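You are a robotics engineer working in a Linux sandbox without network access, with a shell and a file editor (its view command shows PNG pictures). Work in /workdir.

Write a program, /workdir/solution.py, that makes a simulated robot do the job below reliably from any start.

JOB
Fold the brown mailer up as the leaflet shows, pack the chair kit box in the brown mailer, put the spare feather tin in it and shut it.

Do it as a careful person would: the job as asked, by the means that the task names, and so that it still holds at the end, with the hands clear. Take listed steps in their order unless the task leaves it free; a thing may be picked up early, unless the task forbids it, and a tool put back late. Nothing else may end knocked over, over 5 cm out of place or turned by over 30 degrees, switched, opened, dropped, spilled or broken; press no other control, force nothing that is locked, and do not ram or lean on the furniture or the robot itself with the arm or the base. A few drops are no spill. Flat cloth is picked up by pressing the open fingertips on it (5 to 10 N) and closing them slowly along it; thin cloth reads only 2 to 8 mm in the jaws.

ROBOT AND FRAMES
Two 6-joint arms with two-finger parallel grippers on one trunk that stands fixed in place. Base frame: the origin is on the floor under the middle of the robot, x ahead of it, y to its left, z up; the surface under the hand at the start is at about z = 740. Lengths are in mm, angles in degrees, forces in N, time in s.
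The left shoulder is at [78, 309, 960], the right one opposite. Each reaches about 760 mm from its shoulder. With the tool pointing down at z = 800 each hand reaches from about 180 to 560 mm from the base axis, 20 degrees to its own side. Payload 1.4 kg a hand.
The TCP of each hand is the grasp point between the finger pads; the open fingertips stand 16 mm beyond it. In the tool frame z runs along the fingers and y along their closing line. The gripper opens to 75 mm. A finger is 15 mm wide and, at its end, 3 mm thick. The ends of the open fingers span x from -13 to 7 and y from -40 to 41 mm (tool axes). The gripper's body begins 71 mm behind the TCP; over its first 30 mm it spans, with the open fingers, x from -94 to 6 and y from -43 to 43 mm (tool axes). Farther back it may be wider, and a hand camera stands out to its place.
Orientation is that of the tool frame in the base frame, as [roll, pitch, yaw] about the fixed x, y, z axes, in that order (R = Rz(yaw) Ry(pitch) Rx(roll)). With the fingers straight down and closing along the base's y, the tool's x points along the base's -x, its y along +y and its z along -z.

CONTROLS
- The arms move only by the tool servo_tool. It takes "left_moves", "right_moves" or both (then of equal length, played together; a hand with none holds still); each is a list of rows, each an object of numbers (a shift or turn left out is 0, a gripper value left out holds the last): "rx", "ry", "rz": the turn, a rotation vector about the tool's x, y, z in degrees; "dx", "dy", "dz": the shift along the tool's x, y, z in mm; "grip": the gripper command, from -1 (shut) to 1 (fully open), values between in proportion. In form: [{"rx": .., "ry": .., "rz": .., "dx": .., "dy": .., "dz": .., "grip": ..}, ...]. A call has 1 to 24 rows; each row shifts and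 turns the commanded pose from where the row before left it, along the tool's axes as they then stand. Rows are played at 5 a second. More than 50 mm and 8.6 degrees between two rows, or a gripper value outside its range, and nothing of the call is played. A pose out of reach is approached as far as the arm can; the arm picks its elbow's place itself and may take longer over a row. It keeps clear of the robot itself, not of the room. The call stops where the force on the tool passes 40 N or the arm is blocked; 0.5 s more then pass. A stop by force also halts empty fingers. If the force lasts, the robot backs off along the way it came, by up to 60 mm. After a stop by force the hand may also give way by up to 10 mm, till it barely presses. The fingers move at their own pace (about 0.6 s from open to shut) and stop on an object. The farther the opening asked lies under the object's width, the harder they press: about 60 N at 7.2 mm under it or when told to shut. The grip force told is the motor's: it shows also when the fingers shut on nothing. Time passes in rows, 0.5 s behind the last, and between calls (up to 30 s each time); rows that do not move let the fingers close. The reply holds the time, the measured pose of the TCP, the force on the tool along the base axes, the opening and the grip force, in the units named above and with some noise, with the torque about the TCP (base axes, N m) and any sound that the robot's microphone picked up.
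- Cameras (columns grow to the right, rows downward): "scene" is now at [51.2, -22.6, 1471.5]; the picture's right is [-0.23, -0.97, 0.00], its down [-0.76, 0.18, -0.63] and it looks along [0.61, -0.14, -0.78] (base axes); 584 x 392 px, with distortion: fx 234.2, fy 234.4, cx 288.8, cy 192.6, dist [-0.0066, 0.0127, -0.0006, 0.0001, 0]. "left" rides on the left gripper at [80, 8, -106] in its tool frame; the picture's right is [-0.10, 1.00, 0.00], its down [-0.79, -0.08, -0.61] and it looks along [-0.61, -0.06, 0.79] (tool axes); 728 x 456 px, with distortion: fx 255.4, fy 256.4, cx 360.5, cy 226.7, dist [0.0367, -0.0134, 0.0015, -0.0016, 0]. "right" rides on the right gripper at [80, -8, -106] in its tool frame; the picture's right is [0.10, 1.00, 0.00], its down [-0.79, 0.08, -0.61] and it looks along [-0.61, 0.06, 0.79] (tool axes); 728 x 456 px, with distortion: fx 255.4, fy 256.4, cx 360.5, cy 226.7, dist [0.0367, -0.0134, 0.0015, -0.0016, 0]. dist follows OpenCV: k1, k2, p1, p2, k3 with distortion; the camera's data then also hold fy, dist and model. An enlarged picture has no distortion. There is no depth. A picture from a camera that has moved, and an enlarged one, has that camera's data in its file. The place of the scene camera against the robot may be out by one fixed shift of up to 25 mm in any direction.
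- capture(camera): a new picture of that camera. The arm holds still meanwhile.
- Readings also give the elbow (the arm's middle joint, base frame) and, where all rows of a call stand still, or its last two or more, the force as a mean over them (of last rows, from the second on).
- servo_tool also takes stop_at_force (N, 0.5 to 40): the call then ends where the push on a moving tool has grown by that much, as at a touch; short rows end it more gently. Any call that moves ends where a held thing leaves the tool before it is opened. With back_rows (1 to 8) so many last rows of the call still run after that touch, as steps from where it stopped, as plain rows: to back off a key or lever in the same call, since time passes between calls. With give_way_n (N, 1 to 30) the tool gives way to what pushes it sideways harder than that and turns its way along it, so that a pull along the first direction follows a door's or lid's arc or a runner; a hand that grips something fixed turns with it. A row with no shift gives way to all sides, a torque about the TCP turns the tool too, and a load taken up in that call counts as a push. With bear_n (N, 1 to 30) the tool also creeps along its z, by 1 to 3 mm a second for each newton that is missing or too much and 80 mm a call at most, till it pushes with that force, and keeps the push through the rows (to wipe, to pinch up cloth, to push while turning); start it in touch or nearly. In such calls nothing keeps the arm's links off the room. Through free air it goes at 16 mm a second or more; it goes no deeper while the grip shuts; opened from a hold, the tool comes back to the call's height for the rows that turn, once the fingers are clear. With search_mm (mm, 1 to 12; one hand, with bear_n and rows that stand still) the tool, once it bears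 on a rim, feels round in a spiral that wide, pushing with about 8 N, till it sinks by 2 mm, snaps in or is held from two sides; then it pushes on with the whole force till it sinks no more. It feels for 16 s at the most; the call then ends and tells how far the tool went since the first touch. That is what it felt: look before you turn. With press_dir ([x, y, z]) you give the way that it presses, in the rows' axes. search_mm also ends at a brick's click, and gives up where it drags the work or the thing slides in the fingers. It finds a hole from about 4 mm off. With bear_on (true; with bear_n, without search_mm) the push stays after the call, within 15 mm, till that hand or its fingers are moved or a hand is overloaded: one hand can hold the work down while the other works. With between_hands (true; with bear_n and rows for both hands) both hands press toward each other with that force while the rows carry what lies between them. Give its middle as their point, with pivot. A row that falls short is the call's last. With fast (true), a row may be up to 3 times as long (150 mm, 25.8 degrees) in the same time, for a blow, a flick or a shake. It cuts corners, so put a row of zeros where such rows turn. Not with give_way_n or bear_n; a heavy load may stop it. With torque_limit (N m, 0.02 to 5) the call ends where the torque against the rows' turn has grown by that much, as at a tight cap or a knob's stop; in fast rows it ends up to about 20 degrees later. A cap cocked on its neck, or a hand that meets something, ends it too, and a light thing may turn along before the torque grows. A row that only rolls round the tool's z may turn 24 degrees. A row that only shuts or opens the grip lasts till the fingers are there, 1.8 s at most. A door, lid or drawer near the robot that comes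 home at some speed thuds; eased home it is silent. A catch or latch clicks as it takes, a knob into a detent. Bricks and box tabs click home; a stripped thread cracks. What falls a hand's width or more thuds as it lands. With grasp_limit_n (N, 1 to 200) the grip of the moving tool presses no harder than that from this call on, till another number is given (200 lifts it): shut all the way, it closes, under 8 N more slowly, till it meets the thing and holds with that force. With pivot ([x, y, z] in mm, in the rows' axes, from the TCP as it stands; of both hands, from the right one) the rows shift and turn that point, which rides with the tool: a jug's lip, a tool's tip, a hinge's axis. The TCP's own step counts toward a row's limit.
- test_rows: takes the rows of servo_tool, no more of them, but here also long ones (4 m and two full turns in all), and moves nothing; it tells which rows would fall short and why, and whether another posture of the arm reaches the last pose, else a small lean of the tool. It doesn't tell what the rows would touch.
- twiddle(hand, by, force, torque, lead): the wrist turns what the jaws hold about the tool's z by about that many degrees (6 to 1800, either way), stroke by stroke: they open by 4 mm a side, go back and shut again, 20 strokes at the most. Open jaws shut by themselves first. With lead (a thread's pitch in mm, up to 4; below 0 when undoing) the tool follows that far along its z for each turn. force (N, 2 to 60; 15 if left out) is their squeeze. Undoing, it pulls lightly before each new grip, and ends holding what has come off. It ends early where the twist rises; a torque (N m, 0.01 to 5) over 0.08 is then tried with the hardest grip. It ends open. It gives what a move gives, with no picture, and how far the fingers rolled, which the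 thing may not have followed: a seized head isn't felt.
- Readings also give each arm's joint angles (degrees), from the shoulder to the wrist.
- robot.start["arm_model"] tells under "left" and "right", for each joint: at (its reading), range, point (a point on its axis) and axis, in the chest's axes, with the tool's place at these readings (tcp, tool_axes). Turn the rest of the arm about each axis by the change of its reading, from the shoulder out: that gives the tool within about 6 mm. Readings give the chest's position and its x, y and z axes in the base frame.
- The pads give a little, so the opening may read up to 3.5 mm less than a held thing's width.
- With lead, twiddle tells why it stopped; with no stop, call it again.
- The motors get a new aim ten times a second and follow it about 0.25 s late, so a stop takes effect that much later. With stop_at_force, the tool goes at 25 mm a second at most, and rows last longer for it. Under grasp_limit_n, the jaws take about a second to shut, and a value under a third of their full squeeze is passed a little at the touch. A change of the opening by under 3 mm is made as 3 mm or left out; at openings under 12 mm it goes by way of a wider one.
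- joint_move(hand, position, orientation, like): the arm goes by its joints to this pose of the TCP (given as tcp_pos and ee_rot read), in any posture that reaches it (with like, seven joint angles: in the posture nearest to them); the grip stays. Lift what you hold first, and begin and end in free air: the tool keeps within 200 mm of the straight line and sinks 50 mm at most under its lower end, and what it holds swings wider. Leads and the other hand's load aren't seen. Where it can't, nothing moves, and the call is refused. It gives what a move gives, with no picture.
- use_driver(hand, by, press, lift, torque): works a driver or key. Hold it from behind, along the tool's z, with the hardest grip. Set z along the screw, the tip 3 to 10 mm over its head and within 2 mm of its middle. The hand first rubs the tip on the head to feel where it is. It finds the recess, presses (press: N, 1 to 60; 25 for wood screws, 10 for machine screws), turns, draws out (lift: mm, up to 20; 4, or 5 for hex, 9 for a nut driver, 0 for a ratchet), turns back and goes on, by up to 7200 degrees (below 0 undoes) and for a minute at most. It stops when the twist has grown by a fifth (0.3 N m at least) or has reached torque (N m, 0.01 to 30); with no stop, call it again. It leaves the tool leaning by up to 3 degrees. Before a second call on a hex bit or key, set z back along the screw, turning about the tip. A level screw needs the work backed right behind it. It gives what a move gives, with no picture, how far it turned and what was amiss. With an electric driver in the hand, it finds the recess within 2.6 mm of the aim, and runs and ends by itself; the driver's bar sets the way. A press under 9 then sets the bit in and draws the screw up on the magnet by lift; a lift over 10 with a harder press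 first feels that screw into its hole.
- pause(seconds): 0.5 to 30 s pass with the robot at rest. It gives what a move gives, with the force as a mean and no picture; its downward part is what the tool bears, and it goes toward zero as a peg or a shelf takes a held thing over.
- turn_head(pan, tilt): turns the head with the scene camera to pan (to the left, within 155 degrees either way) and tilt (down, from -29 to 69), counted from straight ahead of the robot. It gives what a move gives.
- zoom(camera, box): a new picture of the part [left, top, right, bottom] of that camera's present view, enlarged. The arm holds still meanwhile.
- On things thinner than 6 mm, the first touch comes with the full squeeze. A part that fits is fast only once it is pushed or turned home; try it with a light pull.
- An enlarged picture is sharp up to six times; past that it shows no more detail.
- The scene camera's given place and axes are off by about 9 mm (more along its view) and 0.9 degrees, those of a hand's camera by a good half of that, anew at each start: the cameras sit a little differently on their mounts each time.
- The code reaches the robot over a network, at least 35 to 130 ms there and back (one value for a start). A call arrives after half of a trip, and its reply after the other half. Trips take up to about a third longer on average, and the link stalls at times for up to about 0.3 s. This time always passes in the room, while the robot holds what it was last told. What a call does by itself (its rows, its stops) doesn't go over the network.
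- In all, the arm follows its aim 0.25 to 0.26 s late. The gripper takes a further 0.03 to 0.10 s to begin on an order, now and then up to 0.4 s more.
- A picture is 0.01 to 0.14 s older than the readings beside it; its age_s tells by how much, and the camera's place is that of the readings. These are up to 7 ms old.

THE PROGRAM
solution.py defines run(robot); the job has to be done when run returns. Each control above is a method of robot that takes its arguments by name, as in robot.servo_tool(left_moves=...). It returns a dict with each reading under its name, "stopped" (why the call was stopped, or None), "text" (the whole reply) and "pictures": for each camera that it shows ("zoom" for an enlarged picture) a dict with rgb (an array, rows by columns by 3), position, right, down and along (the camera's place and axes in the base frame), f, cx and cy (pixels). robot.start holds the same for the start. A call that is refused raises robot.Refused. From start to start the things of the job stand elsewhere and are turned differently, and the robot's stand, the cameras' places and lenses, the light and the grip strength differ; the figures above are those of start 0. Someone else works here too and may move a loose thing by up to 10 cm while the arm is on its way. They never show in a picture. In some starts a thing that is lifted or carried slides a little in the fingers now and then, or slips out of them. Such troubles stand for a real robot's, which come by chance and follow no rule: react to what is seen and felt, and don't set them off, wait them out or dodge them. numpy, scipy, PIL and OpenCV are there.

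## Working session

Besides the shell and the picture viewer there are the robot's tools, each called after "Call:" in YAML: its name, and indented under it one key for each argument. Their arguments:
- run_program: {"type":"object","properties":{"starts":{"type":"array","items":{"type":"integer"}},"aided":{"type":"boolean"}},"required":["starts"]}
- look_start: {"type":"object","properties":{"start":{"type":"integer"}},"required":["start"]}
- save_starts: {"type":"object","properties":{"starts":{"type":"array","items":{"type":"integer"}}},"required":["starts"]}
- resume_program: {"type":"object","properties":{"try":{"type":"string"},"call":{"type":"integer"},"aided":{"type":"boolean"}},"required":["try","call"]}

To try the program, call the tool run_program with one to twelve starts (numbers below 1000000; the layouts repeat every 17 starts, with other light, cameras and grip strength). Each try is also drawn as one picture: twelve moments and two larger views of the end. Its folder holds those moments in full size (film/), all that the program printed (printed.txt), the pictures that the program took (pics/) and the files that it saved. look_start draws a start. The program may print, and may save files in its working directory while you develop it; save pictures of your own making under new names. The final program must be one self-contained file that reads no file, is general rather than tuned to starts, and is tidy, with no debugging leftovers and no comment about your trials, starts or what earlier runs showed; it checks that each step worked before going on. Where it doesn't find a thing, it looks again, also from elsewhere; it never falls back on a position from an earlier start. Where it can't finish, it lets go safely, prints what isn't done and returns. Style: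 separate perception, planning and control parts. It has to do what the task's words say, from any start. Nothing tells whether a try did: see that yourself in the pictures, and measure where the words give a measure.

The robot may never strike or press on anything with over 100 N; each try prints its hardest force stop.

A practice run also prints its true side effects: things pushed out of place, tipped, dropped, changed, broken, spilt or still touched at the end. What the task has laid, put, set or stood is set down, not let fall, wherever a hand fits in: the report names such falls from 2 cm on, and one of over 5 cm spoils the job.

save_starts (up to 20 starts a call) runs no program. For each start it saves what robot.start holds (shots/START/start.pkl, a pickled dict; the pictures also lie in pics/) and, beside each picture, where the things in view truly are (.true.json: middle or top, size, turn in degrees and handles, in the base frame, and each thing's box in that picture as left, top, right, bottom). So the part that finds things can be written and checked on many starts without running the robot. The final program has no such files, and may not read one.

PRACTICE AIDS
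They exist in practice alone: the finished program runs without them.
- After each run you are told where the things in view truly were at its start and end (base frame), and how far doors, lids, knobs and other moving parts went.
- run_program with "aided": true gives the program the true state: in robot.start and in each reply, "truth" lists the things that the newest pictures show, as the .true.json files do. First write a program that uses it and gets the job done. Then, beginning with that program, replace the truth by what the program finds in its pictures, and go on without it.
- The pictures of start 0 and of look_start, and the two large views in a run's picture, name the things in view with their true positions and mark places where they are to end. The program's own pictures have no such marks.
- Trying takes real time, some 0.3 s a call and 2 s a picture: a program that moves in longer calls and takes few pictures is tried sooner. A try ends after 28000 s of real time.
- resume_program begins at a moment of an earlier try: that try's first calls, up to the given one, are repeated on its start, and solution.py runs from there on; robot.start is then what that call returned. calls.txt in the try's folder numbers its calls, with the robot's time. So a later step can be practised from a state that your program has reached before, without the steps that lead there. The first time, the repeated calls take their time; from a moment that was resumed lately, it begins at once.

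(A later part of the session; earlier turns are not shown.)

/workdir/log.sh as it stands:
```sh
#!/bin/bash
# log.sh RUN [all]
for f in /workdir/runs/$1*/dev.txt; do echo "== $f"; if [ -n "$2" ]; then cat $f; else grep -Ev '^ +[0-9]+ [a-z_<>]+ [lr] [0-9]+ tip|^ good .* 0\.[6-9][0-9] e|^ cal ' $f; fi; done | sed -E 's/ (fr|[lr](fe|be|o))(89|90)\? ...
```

Call:
run_program:
  starts: [119,120,121,122,123,124,125,127,129,130]
  aided: true

```text
start 119: the program ran to its end; ended at 886 s after 345 calls; force stops 0; side effects: none; picture: runs/125_start119/film.png
truly, at the start (base frame, mm): brown mailer middle [408.0, -193.0, 741.0], turned -100.0 degrees; chair kit box middle [512.0, 184.0, 751.0], turned -18.0 degrees; brown mailer inside top [412.0, -193.0, 743.0], turned -100.0 degrees; spare feather tin middle [347.0, 88.0, 749.0], turned -21.0 degrees; brown mailer front wall middle [326.0, -178.0, 741.0], turned to 0.0 degrees (shut 90.0, open 0.0); brown mailer left front ear middle [349.0, -58.0, 741.0], turned to -0.0 degrees (shut 90.0, open 0.0); brown mailer right front ear middle [306.0, -299.0, 741.0], turned to -0.0 degrees (shut 90.0, open 0.0); brown mailer left outer wall middle [433.0, -59.0, 741.0], turned to -0.0 degrees (shut 90.0, open 0.0); brown mailer left wall top middle [439.0, -24.0, 741.0], turned to -0.0 degrees (shut 90.0, open 0.0); brown mailer right outer wall middle [384.0, -327.0, 741.0], turned to -0.0 degrees (shut 90.0, open 0.0); brown mailer back wall middle [491.0, -208.0, 741.0], turned to -0.0 degrees (shut 90.0, open 0.0); brown mailer left inner wall middle [445.0, 11.0, 741.0], turned to -0.0 degrees (shut 90.0, open 0.0); brown mailer left back ear middle [511.0, -87.0, 741.0], turned to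 0.0 degrees (shut 90.0, open 0.0); brown mailer right wall top middle [378.0, -362.0, 741.0], turned to -0.0 degrees (shut 90.0, open 0.0); brown mailer right back ear middle [468.0, -328.0, 741.0], turned to 0.0 degrees (shut 90.0, open 0.0); brown mailer right inner wall middle [372.0, -396.0, 741.0], turned to -0.0 degrees (shut 90.0, open 0.0)
truly, at the end (base frame, mm): brown mailer middle [360.0, -73.0, 741.0], turned -73.0 degrees; spare feather tin middle [344.0, -24.0, 752.0], turned -38.0 degrees; brown mailer right wall top middle [389.0, -169.0, 807.0], turned to 89.3 degrees (shut 90.0, open 0.0)
truly, parts that move: brown mailer front wall turns from 90 (shut) to 0 (open) degrees: 0 at the start, 0 to 131.1 on the way, 89.2 at the end; brown mailer left front ear turns from 90 (shut) to 0 (open) degrees: -0 at the start, -0 to 153.7 on the way, 89.4 at the end; brown mailer right front ear turns from 90 (shut) to 0 (open) degrees: -0 at the start, -0 to 151.5 on the way, 89.4 at the end; brown mailer left outer wall turns from 90 (shut) to 0 (open) degrees: -0 at the start, -0.1 to 90.4 on the way, 89.6 at the end; brown mailer left wall top turns from 90 (shut) to 0 (open) degrees: -0 at the start, -0 to 99.1 on the way, 93.5 at the end; brown mailer right outer wall turns from 90 (shut) to 0 (open) degrees: -0 at the start, -0.4 to 90.4 on the way, 89.6 at the end; brown mailer back wall turns from 90 (shut) to 0 (open) degrees: -0 at the start, -0.3 to 158.8 on the way, 91.2 at the end; brown mailer left inner wall turns from 90 (shut) to 0 (open) degrees: -0 at the start, -0 to 110 on the way, 85.9 at the end
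0 1 2 2 2 2 3 4 5 6 7 8 9 10 11 12 13 14 15 DONE []

start 120: the program ran to its end; ended at 889 s after 344 calls; force stops 0; side effects: none; picture: runs/125_start120/film.png
truly, at the start (base frame, mm): brown mailer middle [457.0, -191.0, 741.0], turned -156.0 degrees; chair kit box middle [481.0, 236.0, 751.0], turned 123.0 degrees; brown mailer inside top [458.0, -195.0, 743.0], turned -156.0 degrees; spare feather tin middle [430.0, 114.0, 749.0], turned -138.0 degrees; brown mailer right front ear middle [311.0, -166.0, 741.0], turned to -0.0 degrees (shut 90.0, open 0.0); brown mailer right outer wall middle [332.0, -247.0, 741.0], turned to -0.0 degrees (shut 90.0, open 0.0); brown mailer right wall top middle [300.0, -261.0, 741.0], turned to -0.0 degrees (shut 90.0, open 0.0); brown mailer right inner wall middle [268.0, -276.0, 741.0], turned to -0.0 degrees (shut 90.0, open 0.0); brown mailer front wall middle [422.0, -115.0, 741.0], turned to 0.0 degrees (shut 90.0, open 0.0); brown mailer right back ear middle [378.0, -317.0, 741.0], turned to 0.0 degrees (shut 90.0, open 0.0); brown mailer back wall middle [491.0, -268.0, 741.0], turned to -0.0 degrees (shut 90.0, open 0.0); brown mailer right lid wing middle [419.0, -390.0, 741.0], turned to 0.0 degrees (shut 90.0, open 0.0); brown mailer left front ear middle [535.0, -66.0, 741.0], turned to -0.0 degrees (shut 90.0, open 0.0); brown mailer lid middle [525.0, -343.0, 741.0], turned to -0.0 degrees (shut 90.0, open 0.0); brown mailer left outer wall middle [581.0, -135.0, 741.0], turned to -0.0 degrees (shut 90.0, open 0.0); brown mailer left back ear middle [602.0, -216.0, 741.0], turned to 0.0 degrees (shut 90.0, open 0.0)
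truly, at the end (base frame, mm): brown mailer middle [361.0, -73.0, 741.0], turned -75.0 degrees; spare feather tin middle [347.0, -22.0, 752.0], turned -156.0 degrees; brown mailer right wall top middle [388.0, -169.0, 807.0], turned to 90.0 degrees (shut 90.0, open 0.0)
truly, parts that move: brown mailer right front ear turns from 90 (shut) to 0 (open) degrees: -0 at the start, -0.1 to 150.8 on the way, 89.4 at the end; brown mailer right outer wall turns from 90 (shut) to 0 (open) degrees: -0 at the start, -0 to 90.4 on the way, 89.6 at the end; brown mailer right wall top turns from 90 (shut) to 0 (open) degrees: -0 at the start, -0.1 to 98.1 on the way, 90 at the end; brown mailer right inner wall turns from 90 (shut) to 0 (open) degrees: -0 at the start, -0.1 to 109.7 on the way, 89.2 at the end; brown mailer front wall turns from 90 (shut) to 0 (open) degrees: 0 at the start, 0 to 132.5 on the way, 89.2 at the end; brown mailer right back ear turns from 90 (shut) to 0 (open) degrees: 0 at the start, -66.3 to 145.5 on the way, 89.4 at the end; brown mailer back wall turns from 90 (shut) to 0 (open) degrees: -0 at the start, -0.1 to 159.5 on the way, 91.2 at the end; brown mailer right lid wing turns from 90 (shut) to 0 (open) degrees: 0 at the start, 0 to 172 on the way, 99.8 at the end
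0 1 2 2 2 3 4 5 6 7 8 9 10 11 12 13 14 15 DONE []

start 121: the program ran to its end; ended at 927 s after 361 calls; force stops 0; side effects: none; picture: runs/125_start121/film.png
truly, at the start (base frame, mm): brown mailer middle [306.0, -139.0, 741.0], turned -99.0 degrees; chair kit box middle [374.0, 238.0, 751.0], turned 49.0 degrees; brown mailer inside top [310.0, -140.0, 743.0], turned -99.0 degrees; spare feather tin middle [234.0, 107.0, 749.0], turned 80.0 degrees; brown mailer back wall middle [389.0, -152.0, 741.0], turned to -0.0 degrees (shut 90.0, open 0.0); brown mailer right back ear middle [369.0, -273.0, 742.0], turned to 0.0 degrees (shut 90.0, open 0.0); brown mailer right outer wall middle [285.0, -273.0, 741.0], turned to -0.0 degrees (shut 90.0, open 0.0); brown mailer lid middle [471.0, -165.0, 741.0], turned to -0.0 degrees (shut 90.0, open 0.0); brown mailer right lid wing middle [452.0, -279.0, 741.0], turned to 0.0 degrees (shut 90.0, open 0.0); brown mailer front wall middle [223.0, -126.0, 741.0], turned to -0.0 degrees (shut 90.0, open 0.0); brown mailer right wall top middle [280.0, -309.0, 741.0], turned to 0.0 degrees (shut 90.0, open 0.0); brown mailer left front ear middle [243.0, -5.0, 741.0], turned to -0.0 degrees (shut 90.0, open 0.0); brown mailer left inner wall middle [338.0, 65.0, 741.0], turned to 0.0 degrees (shut 90.0, open 0.0); brown mailer left wall top middle [332.0, 31.0, 741.0], turned to 0.0 degrees (shut 90.0, open 0.0); brown mailer right front ear middle [206.0, -247.0, 742.0], turned to 0.0 degrees (shut 90.0, open 0.0); brown mailer left outer wall middle [327.0, -5.0, 741.0], turned to 0.0 degrees (shut 90.0, open 0.0)
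truly, at the end (base frame, mm): brown mailer middle [355.0, -68.0, 741.0], turned -73.0 degrees; spare feather tin middle [337.0, -16.0, 752.0], turned 124.0 degrees; brown mailer right wall top middle [384.0, -164.0, 806.0], turned to 90.9 degrees (shut 90.0, open 0.0); brown mailer right outer wall middle [385.0, -167.0, 774.0], turned to 89.6 degrees (shut 90.0, open 0.0)
truly, parts that move: brown mailer back wall turns from 90 (shut) to 0 (open) degrees: -0 at the start, -0.1 to 160.6 on the way, 91.2 at the end; brown mailer right back ear turns from 90 (shut) to 0 (open) degrees: 0 at the start, -71.4 to 151.6 on the way, 89.4 at the end; brown mailer right outer wall turns from 90 (shut) to 0 (open) degrees: -0 at the start, -0 to 90.4 on the way, 89.6 at the end; brown mailer lid turns from 90 (shut) to 0 (open) degrees: -0 at the start, -45.8 to 91.5 on the way, 91.5 at the end; brown mailer right lid wing turns from 90 (shut) to 0 (open) degrees: 0 at the start, 0 to 172 on the way, 99.8 at the end; brown mailer front wall turns from 90 (shut) to 0 (open) degrees: -0 at the start, -0 to 131.5 on the way, 89.2 at the end; brown mailer right wall top turns from 90 (shut) to 0 (open) degrees: 0 at the start, -0.1 to 97.6 on the way, 90.9 at the end; brown mailer left front ear turns from 90 (shut) to 0 (open) degrees: -0 at the start, -0.1 to 149.7 on the way, 89.4 at the end
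0 1 2 2 2 2 3 4 5 6 7 7 8 9 10 11 12 13 14 15 DONE []

start 122: the program ran to its end; ended at 874 s after 341 calls; force stops 0; side effects: none; picture: runs/125_start122/film.png
truly, at the start (base frame, mm): brown mailer middle [274.0, -166.0, 741.0], turned -85.0 degrees; chair kit box middle [263.0, 306.0, 751.0], turned 100.0 degrees; brown mailer inside top [278.0, -165.0, 743.0], turned -85.0 degrees; spare feather tin middle [278.0, 143.0, 749.0], turned -159.0 degrees; brown mailer left inner wall middle [255.0, 40.0, 741.0], turned to -0.0 degrees (shut 90.0, open 0.0); brown mailer left wall top middle [259.0, 6.0, 741.0], turned to -0.0 degrees (shut 90.0, open 0.0); brown mailer left back ear middle [345.0, -36.0, 741.0], turned to 0.0 degrees (shut 90.0, open 0.0); brown mailer left outer wall middle [262.0, -30.0, 741.0], turned to -0.0 degrees (shut 90.0, open 0.0); brown mailer back wall middle [358.0, -158.0, 741.0], turned to -0.0 degrees (shut 90.0, open 0.0); brown mailer left lid wing middle [429.0, -36.0, 741.0], turned to 0.0 degrees (shut 90.0, open 0.0); brown mailer front wall middle [190.0, -173.0, 741.0], turned to 0.0 degrees (shut 90.0, open 0.0); brown mailer left front ear middle [181.0, -51.0, 741.0], turned to -0.0 degrees (shut 90.0, open 0.0); brown mailer lid middle [440.0, -151.0, 741.0], turned to -0.0 degrees (shut 90.0, open 0.0); brown mailer right back ear middle [367.0, -280.0, 741.0], turned to 0.0 degrees (shut 90.0, open 0.0); brown mailer right outer wall middle [286.0, -301.0, 741.0], turned to -0.0 degrees (shut 90.0, open 0.0); brown mailer right front ear middle [203.0, -295.0, 741.0], turned to -0.0 degrees (shut 90.0, open 0.0)
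truly, at the end (base frame, mm): brown mailer middle [361.0, -68.0, 741.0], turned -73.0 degrees; spare feather tin middle [342.0, -16.0, 752.0], turned -115.0 degrees; brown mailer right wall top middle [391.0, -163.0, 807.0], turned to 87.8 degrees (shut 90.0, open 0.0); brown mailer right outer wall middle [392.0, -166.0, 774.0], turned to 89.6 degrees (shut 90.0, open 0.0)
truly, parts that move: brown mailer left inner wall turns from 90 (shut) to 0 (open) degrees: -0 at the start, -0 to 107.3 on the way, 86.4 at the end; brown mailer left wall top turns from 90 (shut) to 0 (open) degrees: -0 at the start, -0 to 99.3 on the way, 93 at the end; brown mailer left back ear turns from 90 (shut) to 0 (open) degrees: 0 at the start, -70.5 to 146.7 on the way, 89.5 at the end; brown mailer left outer wall turns from 90 (shut) to 0 (open) degrees: -0 at the start, -0.1 to 90.4 on the way, 89.6 at the end; brown mailer back wall turns from 90 (shut) to 0 (open) degrees: -0 at the start, -0.1 to 160.4 on the way, 91.2 at the end; brown mailer left lid wing turns from 90 (shut) to 0 (open) degrees: 0 at the start, 0 to 172 on the way, 99.9 at the end; brown mailer front wall turns from 90 (shut) to 0 (open) degrees: 0 at the start, 0 to 127.5 on the way, 89.2 at the end; brown mailer left front ear turns from 90 (shut) to 0 (open) degrees: -0 at the start, -0 to 151.6 on the way, 89.4 at the end
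0 1 2 2 2 2 3 4 5 6 7 8 9 10 11 12 13 14 15 DONE []

start 123: the program ran to its end; ended at 905 s after 356 calls; force stops 0; side effects: none; picture: runs/125_start123/film.png
truly, at the start (base frame, mm): brown mailer middle [349.0, -184.0, 741.0], turned -112.0 degrees; chair kit box middle [295.0, 55.0, 751.0], turned 150.0 degrees; brown mailer inside top [353.0, -185.0, 743.0], turned -112.0 degrees; spare feather tin middle [256.0, 201.0, 749.0], turned 142.0 degrees; brown mailer left front ear middle [318.0, -39.0, 741.0], turned to -0.0 degrees (shut 90.0, open 0.0); brown mailer left inner wall middle [426.0, 8.0, 741.0], turned to -0.0 degrees (shut 90.0, open 0.0); brown mailer left wall top middle [413.0, -24.0, 741.0], turned to -0.0 degrees (shut 90.0, open 0.0); brown mailer left outer wall middle [400.0, -57.0, 741.0], turned to -0.0 degrees (shut 90.0, open 0.0); brown mailer front wall middle [272.0, -153.0, 741.0], turned to 0.0 degrees (shut 90.0, open 0.0); brown mailer right front ear middle [227.0, -267.0, 741.0], turned to -0.0 degrees (shut 90.0, open 0.0); brown mailer back wall middle [428.0, -215.0, 741.0], turned to -0.0 degrees (shut 90.0, open 0.0); brown mailer right outer wall middle [299.0, -310.0, 741.0], turned to -0.0 degrees (shut 90.0, open 0.0); brown mailer left back ear middle [471.0, -100.0, 741.0], turned to 0.0 degrees (shut 90.0, open 0.0); brown mailer right wall top middle [286.0, -343.0, 741.0], turned to -0.0 degrees (shut 90.0, open 0.0); brown mailer right back ear middle [381.0, -328.0, 741.0], turned to 0.0 degrees (shut 90.0, open 0.0); mailer leaflet middle [579.0, 245.0, 873.0], turned -86.0 degrees
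truly, at the end (base frame, mm): brown mailer middle [326.0, -59.0, 741.0], turned -75.0 degrees; spare feather tin middle [323.0, 0.0, 752.0], turned -176.0 degrees; brown mailer right wall top middle [352.0, -155.0, 807.0], turned to 88.9 degrees (shut 90.0, open 0.0); brown mailer right outer wall middle [353.0, -159.0, 774.0], turned to 89.6 degrees (shut 90.0, open 0.0); brown mailer right inner wall middle [351.0, -152.0, 775.0], turned to 90.5 degrees (shut 90.0, open 0.0); brown mailer right lid wing middle [350.0, -143.0, 781.0], turned to 99.9 degrees (shut 90.0, open 0.0)
truly, parts that move: brown mailer left front ear turns from 90 (shut) to 0 (open) degrees: -0 at the start, -4.4 to 150.3 on the way, 89.4 at the end; brown mailer left inner wall turns from 90 (shut) to 0 (open) degrees: -0 at the start, -0.1 to 109.7 on the way, 86.4 at the end; brown mailer left wall top turns from 90 (shut) to 0 (open) degrees: -0 at the start, -0.1 to 98.8 on the way, 93 at the end; brown mailer left outer wall turns from 90 (shut) to 0 (open) degrees: -0 at the start, -0.1 to 90.4 on the way, 89.6 at the end; brown mailer front wall turns from 90 (shut) to 0 (open) degrees: 0 at the start, 0 to 137.9 on the way, 89.2 at the end; brown mailer right front ear turns from 90 (shut) to 0 (open) degrees: -0 at the start, -4.4 to 148 on the way, 89.4 at the end; brown mailer back wall turns from 90 (shut) to 0 (open) degrees: -0 at the start, -0.1 to 160 on the way, 91.2 at the end; brown mailer right outer wall turns from 90 (shut) to 0 (open) degrees: -0 at the start, -0 to 90.4 on the way, 89.6 at the end
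0 1 2 2 2 2 3 4 5 6 7 8 9 10 11 12 13 14 15 DONE []

start 124: the program ran to its end; ended at 907 s after 349 calls; force stops 0; side effects: none; picture: runs/125_start124/film.png
truly, at the start (base frame, mm): brown mailer middle [333.0, -86.0, 741.0], turned -104.0 degrees; chair kit box middle [415.0, 236.0, 751.0], turned 153.0 degrees; brown mailer inside top [337.0, -87.0, 743.0], turned -104.0 degrees; spare feather tin middle [224.0, 109.0, 749.0], turned 68.0 degrees; brown mailer front wall middle [252.0, -66.0, 741.0], turned to 0.0 degrees (shut 90.0, open 0.0); brown mailer back wall middle [415.0, -107.0, 741.0], turned to -0.0 degrees (shut 90.0, open 0.0); brown mailer right outer wall middle [300.0, -218.0, 741.0], turned to -0.0 degrees (shut 90.0, open 0.0); brown mailer right front ear middle [223.0, -185.0, 741.0], turned to -0.0 degrees (shut 90.0, open 0.0); brown mailer right back ear middle [383.0, -225.0, 741.0], turned to 0.0 degrees (shut 90.0, open 0.0); brown mailer left outer wall middle [366.0, 46.0, 741.0], turned to -0.0 degrees (shut 90.0, open 0.0); brown mailer left front ear middle [283.0, 53.0, 741.0], turned to -0.0 degrees (shut 90.0, open 0.0); brown mailer left back ear middle [443.0, 13.0, 741.0], turned to 0.0 degrees (shut 90.0, open 0.0); brown mailer right wall top middle [291.0, -253.0, 741.0], turned to -0.0 degrees (shut 90.0, open 0.0); brown mailer lid middle [495.0, -127.0, 741.0], turned to -0.0 degrees (shut 90.0, open 0.0); brown mailer left wall top middle [375.0, 81.0, 741.0], turned to -0.0 degrees (shut 90.0, open 0.0); brown mailer right inner wall middle [282.0, -287.0, 741.0], turned to -0.0 degrees (shut 90.0, open 0.0)
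truly, at the end (base frame, mm): brown mailer middle [363.0, -69.0, 741.0], turned -73.0 degrees; spare feather tin middle [346.0, -16.0, 752.0], turned 80.0 degrees; brown mailer right wall top middle [393.0, -165.0, 807.0], turned to 89.9 degrees (shut 90.0, open 0.0); brown mailer right outer wall middle [394.0, -168.0, 774.0], turned to 89.6 degrees (shut 90.0, open 0.0); mailer leaflet middle [597.0, 348.0, 873.0], turned -90.0 degrees; brown mailer right inner wall middle [392.0, -161.0, 775.0], turned to 89.5 degrees (shut 90.0, open 0.0)
truly, parts that move: brown mailer front wall turns from 90 (shut) to 0 (open) degrees: 0 at the start, 0 to 132 on the way, 89.2 at the end; brown mailer back wall turns from 90 (shut) to 0 (open) degrees: -0 at the start, -0.1 to 159.6 on the way, 91.2 at the end; brown mailer right outer wall turns from 90 (shut) to 0 (open) degrees: -0 at the start, -0 to 90.4 on the way, 89.6 at the end; brown mailer right front ear turns from 90 (shut) to 0 (open) degrees: -0 at the start, -0 to 151.1 on the way, 89.4 at the end; brown mailer right back ear turns from 90 (shut) to 0 (open) degrees: 0 at the start, -66.8 to 148.6 on the way, 89.4 at the end; brown mailer left outer wall turns from 90 (shut) to 0 (open) degrees: -0 at the start, -0.1 to 90.4 on the way, 89.6 at the end; brown mailer left front ear turns from 90 (shut) to 0 (open) degrees: -0 at the start, -0.1 to 155.1 on the way, 89.5 at the end; brown mailer left back ear turns from 90 (shut) to 0 (open) degrees: 0 at the start, -66.8 to 146.5 on the way, 89.5 at the end
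0 1 2 2 2 2 3 4 5 6 7 8 9 10 11 12 13 14 15 DONE []

start 125: the program ran to its end; ended at 1002 s after 382 calls; force stops 0; side effects: none; picture: runs/125_start125/film.png
truly, at the start (base frame, mm): brown mailer middle [439.0, -318.0, 741.0], turned -112.0 degrees; chair kit box middle [381.0, 185.0, 751.0], turned 158.0 degrees; brown mailer inside top [442.0, -320.0, 743.0], turned -112.0 degrees; spare feather tin middle [475.0, -39.0, 749.0], turned -115.0 degrees; brown mailer front wall middle [361.0, -287.0, 741.0], turned to 0.0 degrees (shut 90.0, open 0.0); brown mailer right front ear middle [316.0, -401.0, 741.0], turned to -0.0 degrees (shut 90.0, open 0.0); brown mailer right outer wall middle [388.0, -444.0, 741.0], turned to -0.0 degrees (shut 90.0, open 0.0); brown mailer right wall top middle [374.0, -478.0, 741.0], turned to -0.0 degrees (shut 90.0, open 0.0); brown mailer back wall middle [517.0, -350.0, 741.0], turned to -0.0 degrees (shut 90.0, open 0.0); brown mailer right back ear middle [469.0, -463.0, 741.0], turned to 0.0 degrees (shut 90.0, open 0.0); brown mailer right inner wall middle [361.0, -510.0, 741.0], turned to -0.0 degrees (shut 90.0, open 0.0); brown mailer left front ear middle [408.0, -174.0, 741.0], turned to -0.0 degrees (shut 90.0, open 0.0); brown mailer left outer wall middle [489.0, -192.0, 741.0], turned to -0.0 degrees (shut 90.0, open 0.0); brown mailer left back ear middle [561.0, -235.0, 741.0], turned to 0.0 degrees (shut 90.0, open 0.0); brown mailer right lid wing middle [549.0, -488.0, 741.0], turned to 0.0 degrees (shut 90.0, open 0.0); brown mailer lid middle [593.0, -380.0, 741.0], turned to -0.0 degrees (shut 90.0, open 0.0)
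truly, at the end (base frame, mm): brown mailer middle [364.0, -73.0, 741.0], turned -75.0 degrees; spare feather tin middle [347.0, -17.0, 752.0], turned -131.0 degrees; brown mailer right wall top middle [390.0, -170.0, 807.0], turned to 89.6 degrees (shut 90.0, open 0.0)
truly, parts that move: brown mailer front wall turns from 90 (shut) to 0 (open) degrees: 0 at the start, 0 to 131 on the way, 89.2 at the end; brown mailer right front ear turns from 90 (shut) to 0 (open) degrees: -0 at the start, -0 to 152.3 on the way, 89.4 at the end; brown mailer right outer wall turns from 90 (shut) to 0 (open) degrees: -0 at the start, -0 to 90.4 on the way, 89.6 at the end; brown mailer right wall top turns from 90 (shut) to 0 (open) degrees: -0 at the start, -0.2 to 98 on the way, 89.6 at the end; brown mailer back wall turns from 90 (shut) to 0 (open) degrees: -0 at the start, -0.3 to 160.7 on the way, 91.2 at the end; brown mailer right back ear turns from 90 (shut) to 0 (open) degrees: 0 at the start, -71.7 to 147.3 on the way, 89.4 at the end; brown mailer right inner wall turns from 90 (shut) to 0 (open) degrees: -0 at the start, -0.1 to 110.5 on the way, 89.6 at the end; brown mailer left front ear turns from 90 (shut) to 0 (open) degrees: -0 at the start, -0 to 153.8 on the way, 89.4 at the end
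0 1 2 Trouble in the step "fold the front wall up": the kit is not in the fingers
2 2 2 2 2 3 4 5 6 7 8 9 10 11 12 13 14 15 DONE []

start 127: the program ran to its end; ended at 1082 s after 399 calls; force stops 0; side effects: none; picture: runs/125_start127/film.png
truly, at the start (base frame, mm): brown mailer middle [416.0, -217.0, 741.0], turned -58.0 degrees; chair kit box middle [488.0, 302.0, 751.0], turned 97.0 degrees; brown mailer inside top [419.0, -215.0, 743.0], turned -58.0 degrees; spare feather tin middle [362.0, 133.0, 749.0], turned -175.0 degrees; brown mailer front wall middle [345.0, -261.0, 741.0], turned to 0.0 degrees (shut 90.0, open 0.0); brown mailer back wall middle [487.0, -172.0, 741.0], turned to -0.0 degrees (shut 90.0, open 0.0); brown mailer right front ear middle [412.0, -364.0, 741.0], turned to -0.0 degrees (shut 90.0, open 0.0); brown mailer left front ear middle [281.0, -157.0, 741.0], turned to -0.0 degrees (shut 90.0, open 0.0); brown mailer right outer wall middle [489.0, -332.0, 741.0], turned to -0.0 degrees (shut 90.0, open 0.0); brown mailer left outer wall middle [343.0, -102.0, 741.0], turned to -0.0 degrees (shut 90.0, open 0.0); brown mailer right back ear middle [551.0, -276.0, 741.0], turned to 0.0 degrees (shut 90.0, open 0.0); brown mailer left back ear middle [420.0, -69.0, 741.0], turned to 0.0 degrees (shut 90.0, open 0.0); brown mailer right wall top middle [508.0, -362.0, 741.0], turned to -0.0 degrees (shut 90.0, open 0.0); brown mailer left wall top middle [324.0, -71.0, 741.0], turned to -0.0 degrees (shut 90.0, open 0.0); brown mailer lid middle [557.0, -128.0, 741.0], turned to -0.0 degrees (shut 90.0, open 0.0); brown mailer right inner wall middle [527.0, -391.0, 741.0], turned to -0.0 degrees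 (shut 90.0, open 0.0)
truly, at the end (base frame, mm): brown mailer middle [363.0, -72.0, 741.0], turned -74.0 degrees; spare feather tin middle [344.0, -17.0, 752.0], turned 157.0 degrees; brown mailer right wall top middle [392.0, -168.0, 807.0], turned to 90.3 degrees (shut 90.0, open 0.0); brown mailer right outer wall middle [392.0, -172.0, 774.0], turned to 89.6 degrees (shut 90.0, open 0.0); brown mailer right inner wall middle [390.0, -165.0, 775.0], turned to 89.0 degrees (shut 90.0, open 0.0)
truly, parts that move: brown mailer front wall turns from 90 (shut) to 0 (open) degrees: 0 at the start, -0.2 to 130.2 on the way, 89.2 at the end; brown mailer back wall turns from 90 (shut) to 0 (open) degrees: -0 at the start, -0.1 to 159 on the way, 91.2 at the end; brown mailer right front ear turns from 90 (shut) to 0 (open) degrees: -0 at the start, -0.1 to 151.6 on the way, 89.4 at the end; brown mailer left front ear turns from 90 (shut) to 0 (open) degrees: -0 at the start, -0 to 153.7 on the way, 89.4 at the end; brown mailer right outer wall turns from 90 (shut) to 0 (open) degrees: -0 at the start, -0 to 90.4 on the way, 89.6 at the end; brown mailer left outer wall turns from 90 (shut) to 0 (open) degrees: -0 at the start, -0.1 to 90.4 on the way, 89.6 at the end; brown mailer right back ear turns from 90 (shut) to 0 (open) degrees: 0 at the start, -64.9 to 152.4 on the way, 89.4 at the end; brown mailer left back ear turns from 90 (shut) to 0 (open) degrees: 0 at the start, -64.9 to 155.9 on the way, 89.5 at the end
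0 1 2 2 2 2 2 2 3 4 Trouble in the step "fold the right front ear in": the tin is not in the fingers
4 5 6 7 8 9 10 11 12 13 14 15 DONE []

start 129: the program ran to its end; ended at 990 s after 385 calls; force stops 0; side effects: none; picture: runs/125_start129/film.png
truly, at the start (base frame, mm): brown mailer middle [395.0, -289.0, 741.0], turned -76.0 degrees; chair kit box middle [488.0, 100.0, 751.0], turned 144.0 degrees; brown mailer inside top [399.0, -288.0, 743.0], turned -76.0 degrees; spare feather tin middle [385.0, 109.0, 749.0], turned 115.0 degrees; brown mailer front wall middle [314.0, -310.0, 741.0], turned to 0.0 degrees (shut 90.0, open 0.0); brown mailer back wall middle [476.0, -269.0, 741.0], turned to -0.0 degrees (shut 90.0, open 0.0); brown mailer left outer wall middle [361.0, -158.0, 741.0], turned to -0.0 degrees (shut 90.0, open 0.0); brown mailer left front ear middle [285.0, -191.0, 741.0], turned to -0.0 degrees (shut 90.0, open 0.0); brown mailer right outer wall middle [429.0, -421.0, 741.0], turned to -0.0 degrees (shut 90.0, open 0.0); brown mailer right front ear middle [345.0, -429.0, 741.0], turned to -0.0 degrees (shut 90.0, open 0.0); brown mailer left back ear middle [444.0, -150.0, 741.0], turned to 0.0 degrees (shut 90.0, open 0.0); brown mailer left wall top middle [352.0, -123.0, 741.0], turned to -0.0 degrees (shut 90.0, open 0.0); brown mailer right back ear middle [505.0, -388.0, 741.0], turned to 0.0 degrees (shut 90.0, open 0.0); brown mailer right wall top middle [438.0, -456.0, 741.0], turned to -0.0 degrees (shut 90.0, open 0.0); brown mailer lid middle [556.0, -248.0, 741.0], turned to -0.0 degrees (shut 90.0, open 0.0); brown mailer left inner wall middle [344.0, -89.0, 741.0], turned to -0.0 degrees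 (shut 90.0, open 0.0)
truly, at the end (base frame, mm): brown mailer middle [371.0, -70.0, 741.0], turned -75.0 degrees; spare feather tin middle [354.0, -16.0, 752.0], turned 96.0 degrees; brown mailer right wall top middle [397.0, -167.0, 807.0], turned to 90.4 degrees (shut 90.0, open 0.0); brown mailer right outer wall middle [398.0, -170.0, 774.0], turned to 89.6 degrees (shut 90.0, open 0.0)
truly, parts that move: brown mailer front wall turns from 90 (shut) to 0 (open) degrees: 0 at the start, 0 to 132.1 on the way, 89.2 at the end; brown mailer back wall turns from 90 (shut) to 0 (open) degrees: -0 at the start, -0.1 to 157.5 on the way, 91.2 at the end; brown mailer left outer wall turns from 90 (shut) to 0 (open) degrees: -0 at the start, -0.1 to 90.4 on the way, 89.6 at the end; brown mailer left front ear turns from 90 (shut) to 0 (open) degrees: -0 at the start, -0 to 154.6 on the way, 89.4 at the end; brown mailer right outer wall turns from 90 (shut) to 0 (open) degrees: -0 at the start, -0 to 90.4 on the way, 89.6 at the end; brown mailer right front ear turns from 90 (shut) to 0 (open) degrees: -0 at the start, -0 to 152.7 on the way, 89.4 at the end; brown mailer left back ear turns from 90 (shut) to 0 (open) degrees: 0 at the start, -60.1 to 148.7 on the way, 89.5 at the end; brown mailer left wall top turns from 90 (shut) to 0 (open) degrees: -0 at the start, -0 to 99.4 on the way, 93.9 at the end
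0 1 2 2 2 2 2 3 4 5 6 7 8 9 10 11 12 13 14 15 DONE []

start 130: the program ran to its end; ended at 1144 s after 440 calls; force stops 0; side effects: none; picture: runs/125_start130/film.png
truly, at the start (base frame, mm): brown mailer middle [262.0, -311.0, 741.0], turned -87.0 degrees; chair kit box middle [356.0, 214.0, 751.0], turned 178.0 degrees; brown mailer inside top [266.0, -310.0, 743.0], turned -87.0 degrees; spare feather tin middle [349.0, -27.0, 749.0], turned 124.0 degrees; brown mailer right back ear middle [350.0, -429.0, 741.0], turned to 0.0 degrees (shut 90.0, open 0.0); brown mailer left inner wall middle [252.0, -104.0, 741.0], turned to -0.0 degrees (shut 90.0, open 0.0); brown mailer right outer wall middle [269.0, -446.0, 741.0], turned to -0.0 degrees (shut 90.0, open 0.0); brown mailer right lid wing middle [434.0, -418.0, 741.0], turned to 0.0 degrees (shut 90.0, open 0.0); brown mailer right wall top middle [270.0, -482.0, 741.0], turned to -0.0 degrees (shut 90.0, open 0.0); brown mailer back wall middle [346.0, -307.0, 741.0], turned to -0.0 degrees (shut 90.0, open 0.0); brown mailer left wall top middle [254.0, -139.0, 741.0], turned to -0.0 degrees (shut 90.0, open 0.0); brown mailer right inner wall middle [272.0, -517.0, 741.0], turned to -0.0 degrees (shut 90.0, open 0.0); brown mailer lid middle [428.0, -303.0, 741.0], turned to -0.0 degrees (shut 90.0, open 0.0); brown mailer left outer wall middle [256.0, -175.0, 741.0], turned to -0.0 degrees (shut 90.0, open 0.0); brown mailer right front ear middle [185.0, -437.0, 741.0], turned to -0.0 degrees (shut 90.0, open 0.0); brown mailer left back ear middle [339.0, -184.0, 741.0], turned to 0.0 degrees (shut 90.0, open 0.0)
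truly, at the end (base frame, mm): brown mailer middle [350.0, -69.0, 741.0], turned -72.0 degrees; chair kit box middle [353.0, -94.0, 754.0], turned 108.0 degrees; spare feather tin middle [327.0, -20.0, 752.0], turned 109.0 degrees; brown mailer right wall top middle [381.0, -164.0, 806.0], turned to 91.4 degrees (shut 90.0, open 0.0)
truly, parts that move: brown mailer right back ear turns from 90 (shut) to 0 (open) degrees: 0 at the start, -73.2 to 147.9 on the way, 89.4 at the end; brown mailer left inner wall turns from 90 (shut) to 0 (open) degrees: -0 at the start, -0 to 100.3 on the way, 86 at the end; brown mailer right outer wall turns from 90 (shut) to 0 (open) degrees: -0 at the start, -0 to 90.4 on the way, 89.6 at the end; brown mailer right lid wing turns from 90 (shut) to 0 (open) degrees: 0 at the start, -5.5 to 172 on the way, 100 at the end; brown mailer right wall top turns from 90 (shut) to 0 (open) degrees: -0 at the start, -0.1 to 97.8 on the way, 91.4 at the end; brown mailer back wall turns from 90 (shut) to 0 (open) degrees: -0 at the start, -0.1 to 161.1 on the way, 91.2 at the end; brown mailer left wall top turns from 90 (shut) to 0 (open) degrees: -0 at the start, -0.1 to 99.1 on the way, 93.3 at the end; brown mailer right inner wall turns from 90 (shut) to 0 (open) degrees: -0 at the start, -0.1 to 108.3 on the way, 87.9 at the end
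0 1 2 2 2 2 2 3 Trouble in the step "fold the back wall up": the left hand fell short
3 4 5 6 7 8 9 10 11 12 Trouble in the step "pack the tin": the tin is not in the fingers
12 13 14 15 DONE []
```

```bash
cd /workdir; ls; cat build.sh; cat brief.sh; cat s.sh; wc src/*; ls -d */ | head -50
```

```text
brief.sh
build.sh
fw.sh
log.sh
pics
runs
s.sh
shots
solution.py
src
start0
work
#!/bin/bash
# usage: build.sh            -> final;   build.sh "dict(until=3)" -> dev
cd /workdir
python - "$1" <<'P'
import glob,sys
s='\n\n\n'.join(open(f).read().strip('\n') for f in sorted(glob.glob('src/[a-e]_*.py')))+'\n'
if sys.argv[1]: s+=open('src/z_dev.py').read()+'\n'+(sys.argv[1] if 'CFG' in sys.argv[1] else 'CFG = '+sys.argv[1])+'\n'
open('solution.py','w').write(s);compile(s,'solution.py','exec')
P
#!/bin/bash
# brief.sh RUN : steps, troubles, stops
for f in /workdir/runs/$1*/dev.txt; do echo "== $f"; python - $f <<'P'
import sys,re
out=[];last=''
for l in open(sys.argv[1]):
    l=l.strip()
    if l.startswith('STEP'): w=l.split();out.append('[%s@%s]'%(w[1],w[w.index('call')+1]))
    elif l.startswith('look'):
        last=l;e=re.search(r'e\[(.*?)\]',l);bad=[m for m in re.findall(r'([a-z]+)(-?\d+)\((-?\d+)\)',l) if abs(int(m[1])-int(m[2]))>9]
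        fit=max(float(x.split(':')[0]) for x in l.split()[2].split('/')) if ':' in l.split()[2] else 0
        if bad or fit<.36 or e and max(abs(float(x)) for x in e.group(1).split())>3.5: out.append('{%s %.2f %s %s}'%(l.split()[1],fit,e.group(0) if e else '',' '.join('%s%s(%s)'%m for m in bad)))
    elif l.startswith('TROUBLE'): out.append('\n  '+re.sub(r'\(the readings.*one','',l)[:230]+'\n ')
    elif l.startswith('>>'): out.append('click' if 'click' in l else 'slip@'+l.split()[1] if 'left the tool' in l else '' if 'stopped' in l or 'reach' in l else l[:80])
    elif l.startswith('set_aside'): out.append('aside-'+l.split()[-1])
    elif l.startswith('carry'): out.append('C')
    elif l.startswith(('END','GAVE','survey','Trace','File')) or 'Error' in l: out.append('\n'+re.sub(r'array|\(|\)|\'','',l)[:170]+'\n')
print(re.sub(r'\n\s*\n','\n',' '.join(out)).strip())
P
done
s () 
{ 
    ./log.sh $1 all | awk -v a=$2 -v b=$3 '{n=0; for(i=1;i<=NF;i++) if($i ~ /^[0-9]+$/){n=$i+0;break}} ($1=="STEP"){n=$(NF-3)+0} n>=a && n<=b'
}
   435   2584  18311 src/a_model.py
   367   2705  20796 src/b_see.py
   135    788   7192 src/b_zeyes.py
   395   2948  19340 src/c_keys.py
   284   2157  17509 src/c_plan.py
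   368   1970  18825 src/d_move.py
   297   1298  14004 src/e_job.py
   147    515   8474 src/z_dev.py
  2428  14965 124451 total
pics/
runs/
shots/
src/
start0/
work/
```

```bash
cd /workdir; ./brief.sh 125 | cut -c1-260 | head -120
```

```text
== /workdir/runs/125_start119/dev.txt
survey [403.7 -185.9 -10.4] leaflet [614 234 2] table [300 -600] {kit: [508.5, 189 , -19 ], tin: [344 , 93.5, 0 ]}
 [0@8] [1@35] [2@62] [2@80] [2@86] aside-tin [2@106] [3@120] C [4@153] {156 0.48 e[0.6 -0.1 -0.2] fr71(60)} [5@166] C [6@174] C slip@189 slip@190 slip@191 click [7@206] [8@224] C [9@232] slip@241 click [10@255] [11@264] C [12@286] [13@299] C [14@312] [15@330] 
END 345 886.3 real 1116 [360 -72 17] e[-0.8 -0.1 -0.1] fr90? ba91? li88? tu88? lfe90? lbe90? lo90? lt90? li90? lw90? rfe90 rbe90? ro90? rt90 ri90? rw90?
== /workdir/runs/125_start120/dev.txt
survey [460.5 -197.9 -65.7] leaflet [580 198 -3] table [260 -660] {kit: [483.5, 227.5, -56 ], tin: [432 , 105.5, 0 ]}
 [0@8] [1@34] [2@60] [2@78] [2@84] [3@93] C C aside-tin [4@159] [5@172] C [6@180] C click [7@205] [8@222] C [9@230] C slip@239 click [10@254] [11@263] C [12@285] [13@298] C [14@311] [15@329] 
END 344 888.8 real 1087 [358 -73 16] e[0.8 0.4 0.3] fr90? ba91? li88? tu88? lfe90? lbe90? lo90? lt90? li90? lw90? rfe90 rbe90? ro90? rt90 ri90? rw90?
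== /workdir/runs/125_start121/dev.txt
survey [306.4 -115.3 -8.5] leaflet [486 218 -1] table [160 -630] {kit: [373 , 260.5, 49 ], tin: [235., 128., 0]}
 [0@8] [1@35] [2@61] [2@84] [2@90] [2@96] [3@105] [4@136] C [5@151] C [6@159] click [7@184] C {203 0.51 e[0.1 0 -0.7] lfe-2(87)} [7@203] [8@209] aside-tin aside-tin C [9@251] C click [10@271] [11@280] C [12@302] [13@315] C [14@328] [15@346] 
END 361 926.6 real 1181 [351 -68 17] e[-0.4 0.4 -0.2] fr90? ba91? li86? tu88? lfe90? lbe90? lo90? lt90? li90? lw90? rfe90 rbe90? ro90 rt90 ri90? rw90?
== /workdir/runs/125_start122/dev.txt
survey [280.5 -162.4 5.4] leaflet [478 290 -2] table [165 -550] {kit: [267.5, 307.5, -79 ], tin: [283 , 145.5, 0 ]}
 [0@8] [1@38] [2@65] [2@92] [2@98] [2@104] slip@108 slip@109 [3@118] C [4@152] C [5@167] C [6@176] click [7@201] C [8@220] C [9@230] C click [10@250] [11@259] C [12@280] [13@293] C [14@306] [15@324] slip@334 
END 341 873.8 real 1104 [355 -68 18] e[-0.7 -0.8 0.2] fr90? ba91? li88? tu88? lfe90? lbe90? lo90? lt90? li90? lw90? rfe90 rbe90? ro90 rt90 ri90? rw90?
== /workdir/runs/125_start123/dev.txt
survey [357.9 -175 -21.4] leaflet [496 246 4] table [170 -595] {kit: [302.5, 62.5, -30 ], tin: [262., 207., 0]}
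 [0@8] [1@36] [2@63] [2@81] [2@87] [2@94] [3@103] aside-kit C [4@147] [5@160] [6@166] slip@179 click [7@194] C [8@214] C [9@223] C slip@233 click [10@246] [11@255] C [12@276] [13@289] C [14@302] [15@320] {337 0.30 e[9.5 0.9 0.4] li-28(-16) rw102(83)} C {343 0.
END 356 904.4 real 1131 [327 -61 15] e[1.6 -0.2 -0.2] fr90? ba94? li85? tu88? lfe90? lbe90? lo90? lt90? li90? lw90? rfe90 rbe90? ro90 rt90 ri90 rw90100
== /workdir/runs/125_start124/dev.txt
survey [342.5 -87.5 -14.2] leaflet [514 350 1] table [165 -505] {kit: [424.5, 233.5, -27 ], tin: [235., 106., 0]}
 [0@8] [1@38] [2@65] [2@83] [2@89] [2@95] [3@104] C [4@137] [5@150] [6@156] C slip@171 click [7@186] C [8@206] C [9@215] aside-kit C slip@245 click [10@259] [11@268] C [12@290] [13@303] C [14@316] [15@334] {349 0.30 e[-1 -0 0.5] } 
END 349 906.5 real 1130 [349 -70 17] e[-1 -0 0.5] fr90? ba91? li86? tu88? lfe90? lbe90? lo90? lt90? li90? lw90? rfe90 rbe90? ro90 rt90 ri90 rw90?
== /workdir/runs/125_start125/dev.txt
survey [437.6 -300.6 -21.4] leaflet [582 166 5] table [255 -685] {kit: [375 , 200.5, -22 ], tin: [470., -22., 0]}
 [0@8] [1@35] [2@62] aside-tin 
  TROUBLE 66 the kit is not in the fingers ['place_blank', 'place_blank', 'g', 'set_aside', 'transfer', 'transfer', 'pick_up']
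  [2@71] aside-tin aside-tin  [2@116] [2@123] [2@129] [2@140] [3@149] C [4@193] [5@206] C [6@214] C slip@229 click [7@242] [8@260] C [9@268] C click [10@290] [11@299] C [12@320] [13@333] C [14@346] [15@364] slip@374 
END 382 1001.4 real 1228 [365 -75 16] e[0.3 -0.8 0.3] fr90? ba91? li84? tu88? lfe90? lbe90? lo90? lt90? li90? lw90? rfe90 rbe90? ro90? rt90 ri90? rw90?
== /workdir/runs/125_start127/dev.txt
survey [414.8 -190.7 32.7] leaflet [594 262 0] table [250 -580] {kit: [485., 329., -83], tin: [359 , 157.5, 0 ]}
 [0@8] [1@34] [2@61] [2@79] [2@102] [2@108] [2@114] [2@120] slip@124 slip@125 slip@126 [3@136] C {170 0.47 e[1.4 -0.3 -0.4] ba50(40)} [4@181] aside-tin 
  TROUBLE 185 the tin is not in the fingers ['prepare', 'g', 'set_aside', 'transfer', 'transfer', 'pick_up']
  [4@190] [5@203] C [6@211] click [7@235] C [8@254] C [9@262] aside-tin C click [10@305] [11@314] C [12@335] [13@348] C  [14@361] [15@380] {399 0.35 e[0.9 -1.6 -0 ] } 
END 399 1073.1 real 1366 [354 -69 17] e[0.9 -1.6 -0 ] fr90? ba90? li86? tu88? lfe90? lbe90? lo90? lt90? li90? lw90? rfe90 rbe90? ro90 rt90 ri90 rw90?
== /workdir/runs/125_start129/dev.txt
survey [383.5 -290.3 14.5] leaflet [582 206 -1] table [240 -655] {kit: [477 , 98.5, -36 ], tin: [372., 107., 0]}
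 [0@8] [1@35] [2@62] [2@80] [2@98] [2@104] [2@110] [3@119] aside-tin C [4@173] [5@186] aside-kit {209 0.38 e[5 -0.2 -1.2] } C [6@217] slip@231 click [7@244] C [8@264] C [9@272] C slip@281 click {295 0.31 e[4.8 -1.6 -0.8] } [10@295] [11@304] C [12@326] [13@339]
END 385 989.5 real 1235 [359 -71 15] e[1.2 -0.1 -0.8] fr90? ba90? li89? tu88? lfe90? lbe90? lo90? lt90? li90? lw90? rfe90 rbe90? ro90 rt90 ri90? rw90?
== /workdir/runs/125_start130/dev.txt
survey [254.5 -311.9 2.3] leaflet [442 154 1] table [100 -705] {kit: [352 , 210.5, -3 ], tin: [342.5, -29.5, 0 ]}
 [0@8] [1@40] [2@67] [2@95] [2@101] [2@107] [2@113] [3@122] aside-tin aside-tin C {169 0.36 e[-0.7 -3.8 0.7] } {177 0.30 e[0.4 -0.4 0.7] }  
  TROUBLE 179 the left hand fell short ['press_on', 'move', 'move', 'play', 'play']
  [3@187] C [4@211] C {220 0.61 e[-0.8 -0.8 -0.1] lbe-37(-81)} {226 0.62 e[-1.2 -1 0.4] lbe-37(-83)} [5@226] C {228 0.49 e[0.9 -1.2 -0.3] lbe-37(-83)} C {230 0.59 e[-0.7 -0.5 0.3] lbe-37(-87)} {237 0.57 e[-0.1 -0.5 -0.1] lbe-37(-88)} [6@237] C {239 0.59 e[-1.3
  TROUBLE 375 the tin is not in the fingers ['transfer', 'transfer', 'pick_up']
  [12@380] [13@393] C  [14@406] {425 0.45 e[-3.6 -0.4 1 ] } [15@425] {440 0.33 e[-2.3 -0.5 0.1] } 
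END 440 1144.0 real 1476 [354 -71 17] e[-2.3 -0.5 0.1] fr90? ba91? li89? tu88? lfe90? lbe90? lo90? lt90? li90? lw90? rfe90 rbe90? ro90? rt90 ri90? rw90?
```

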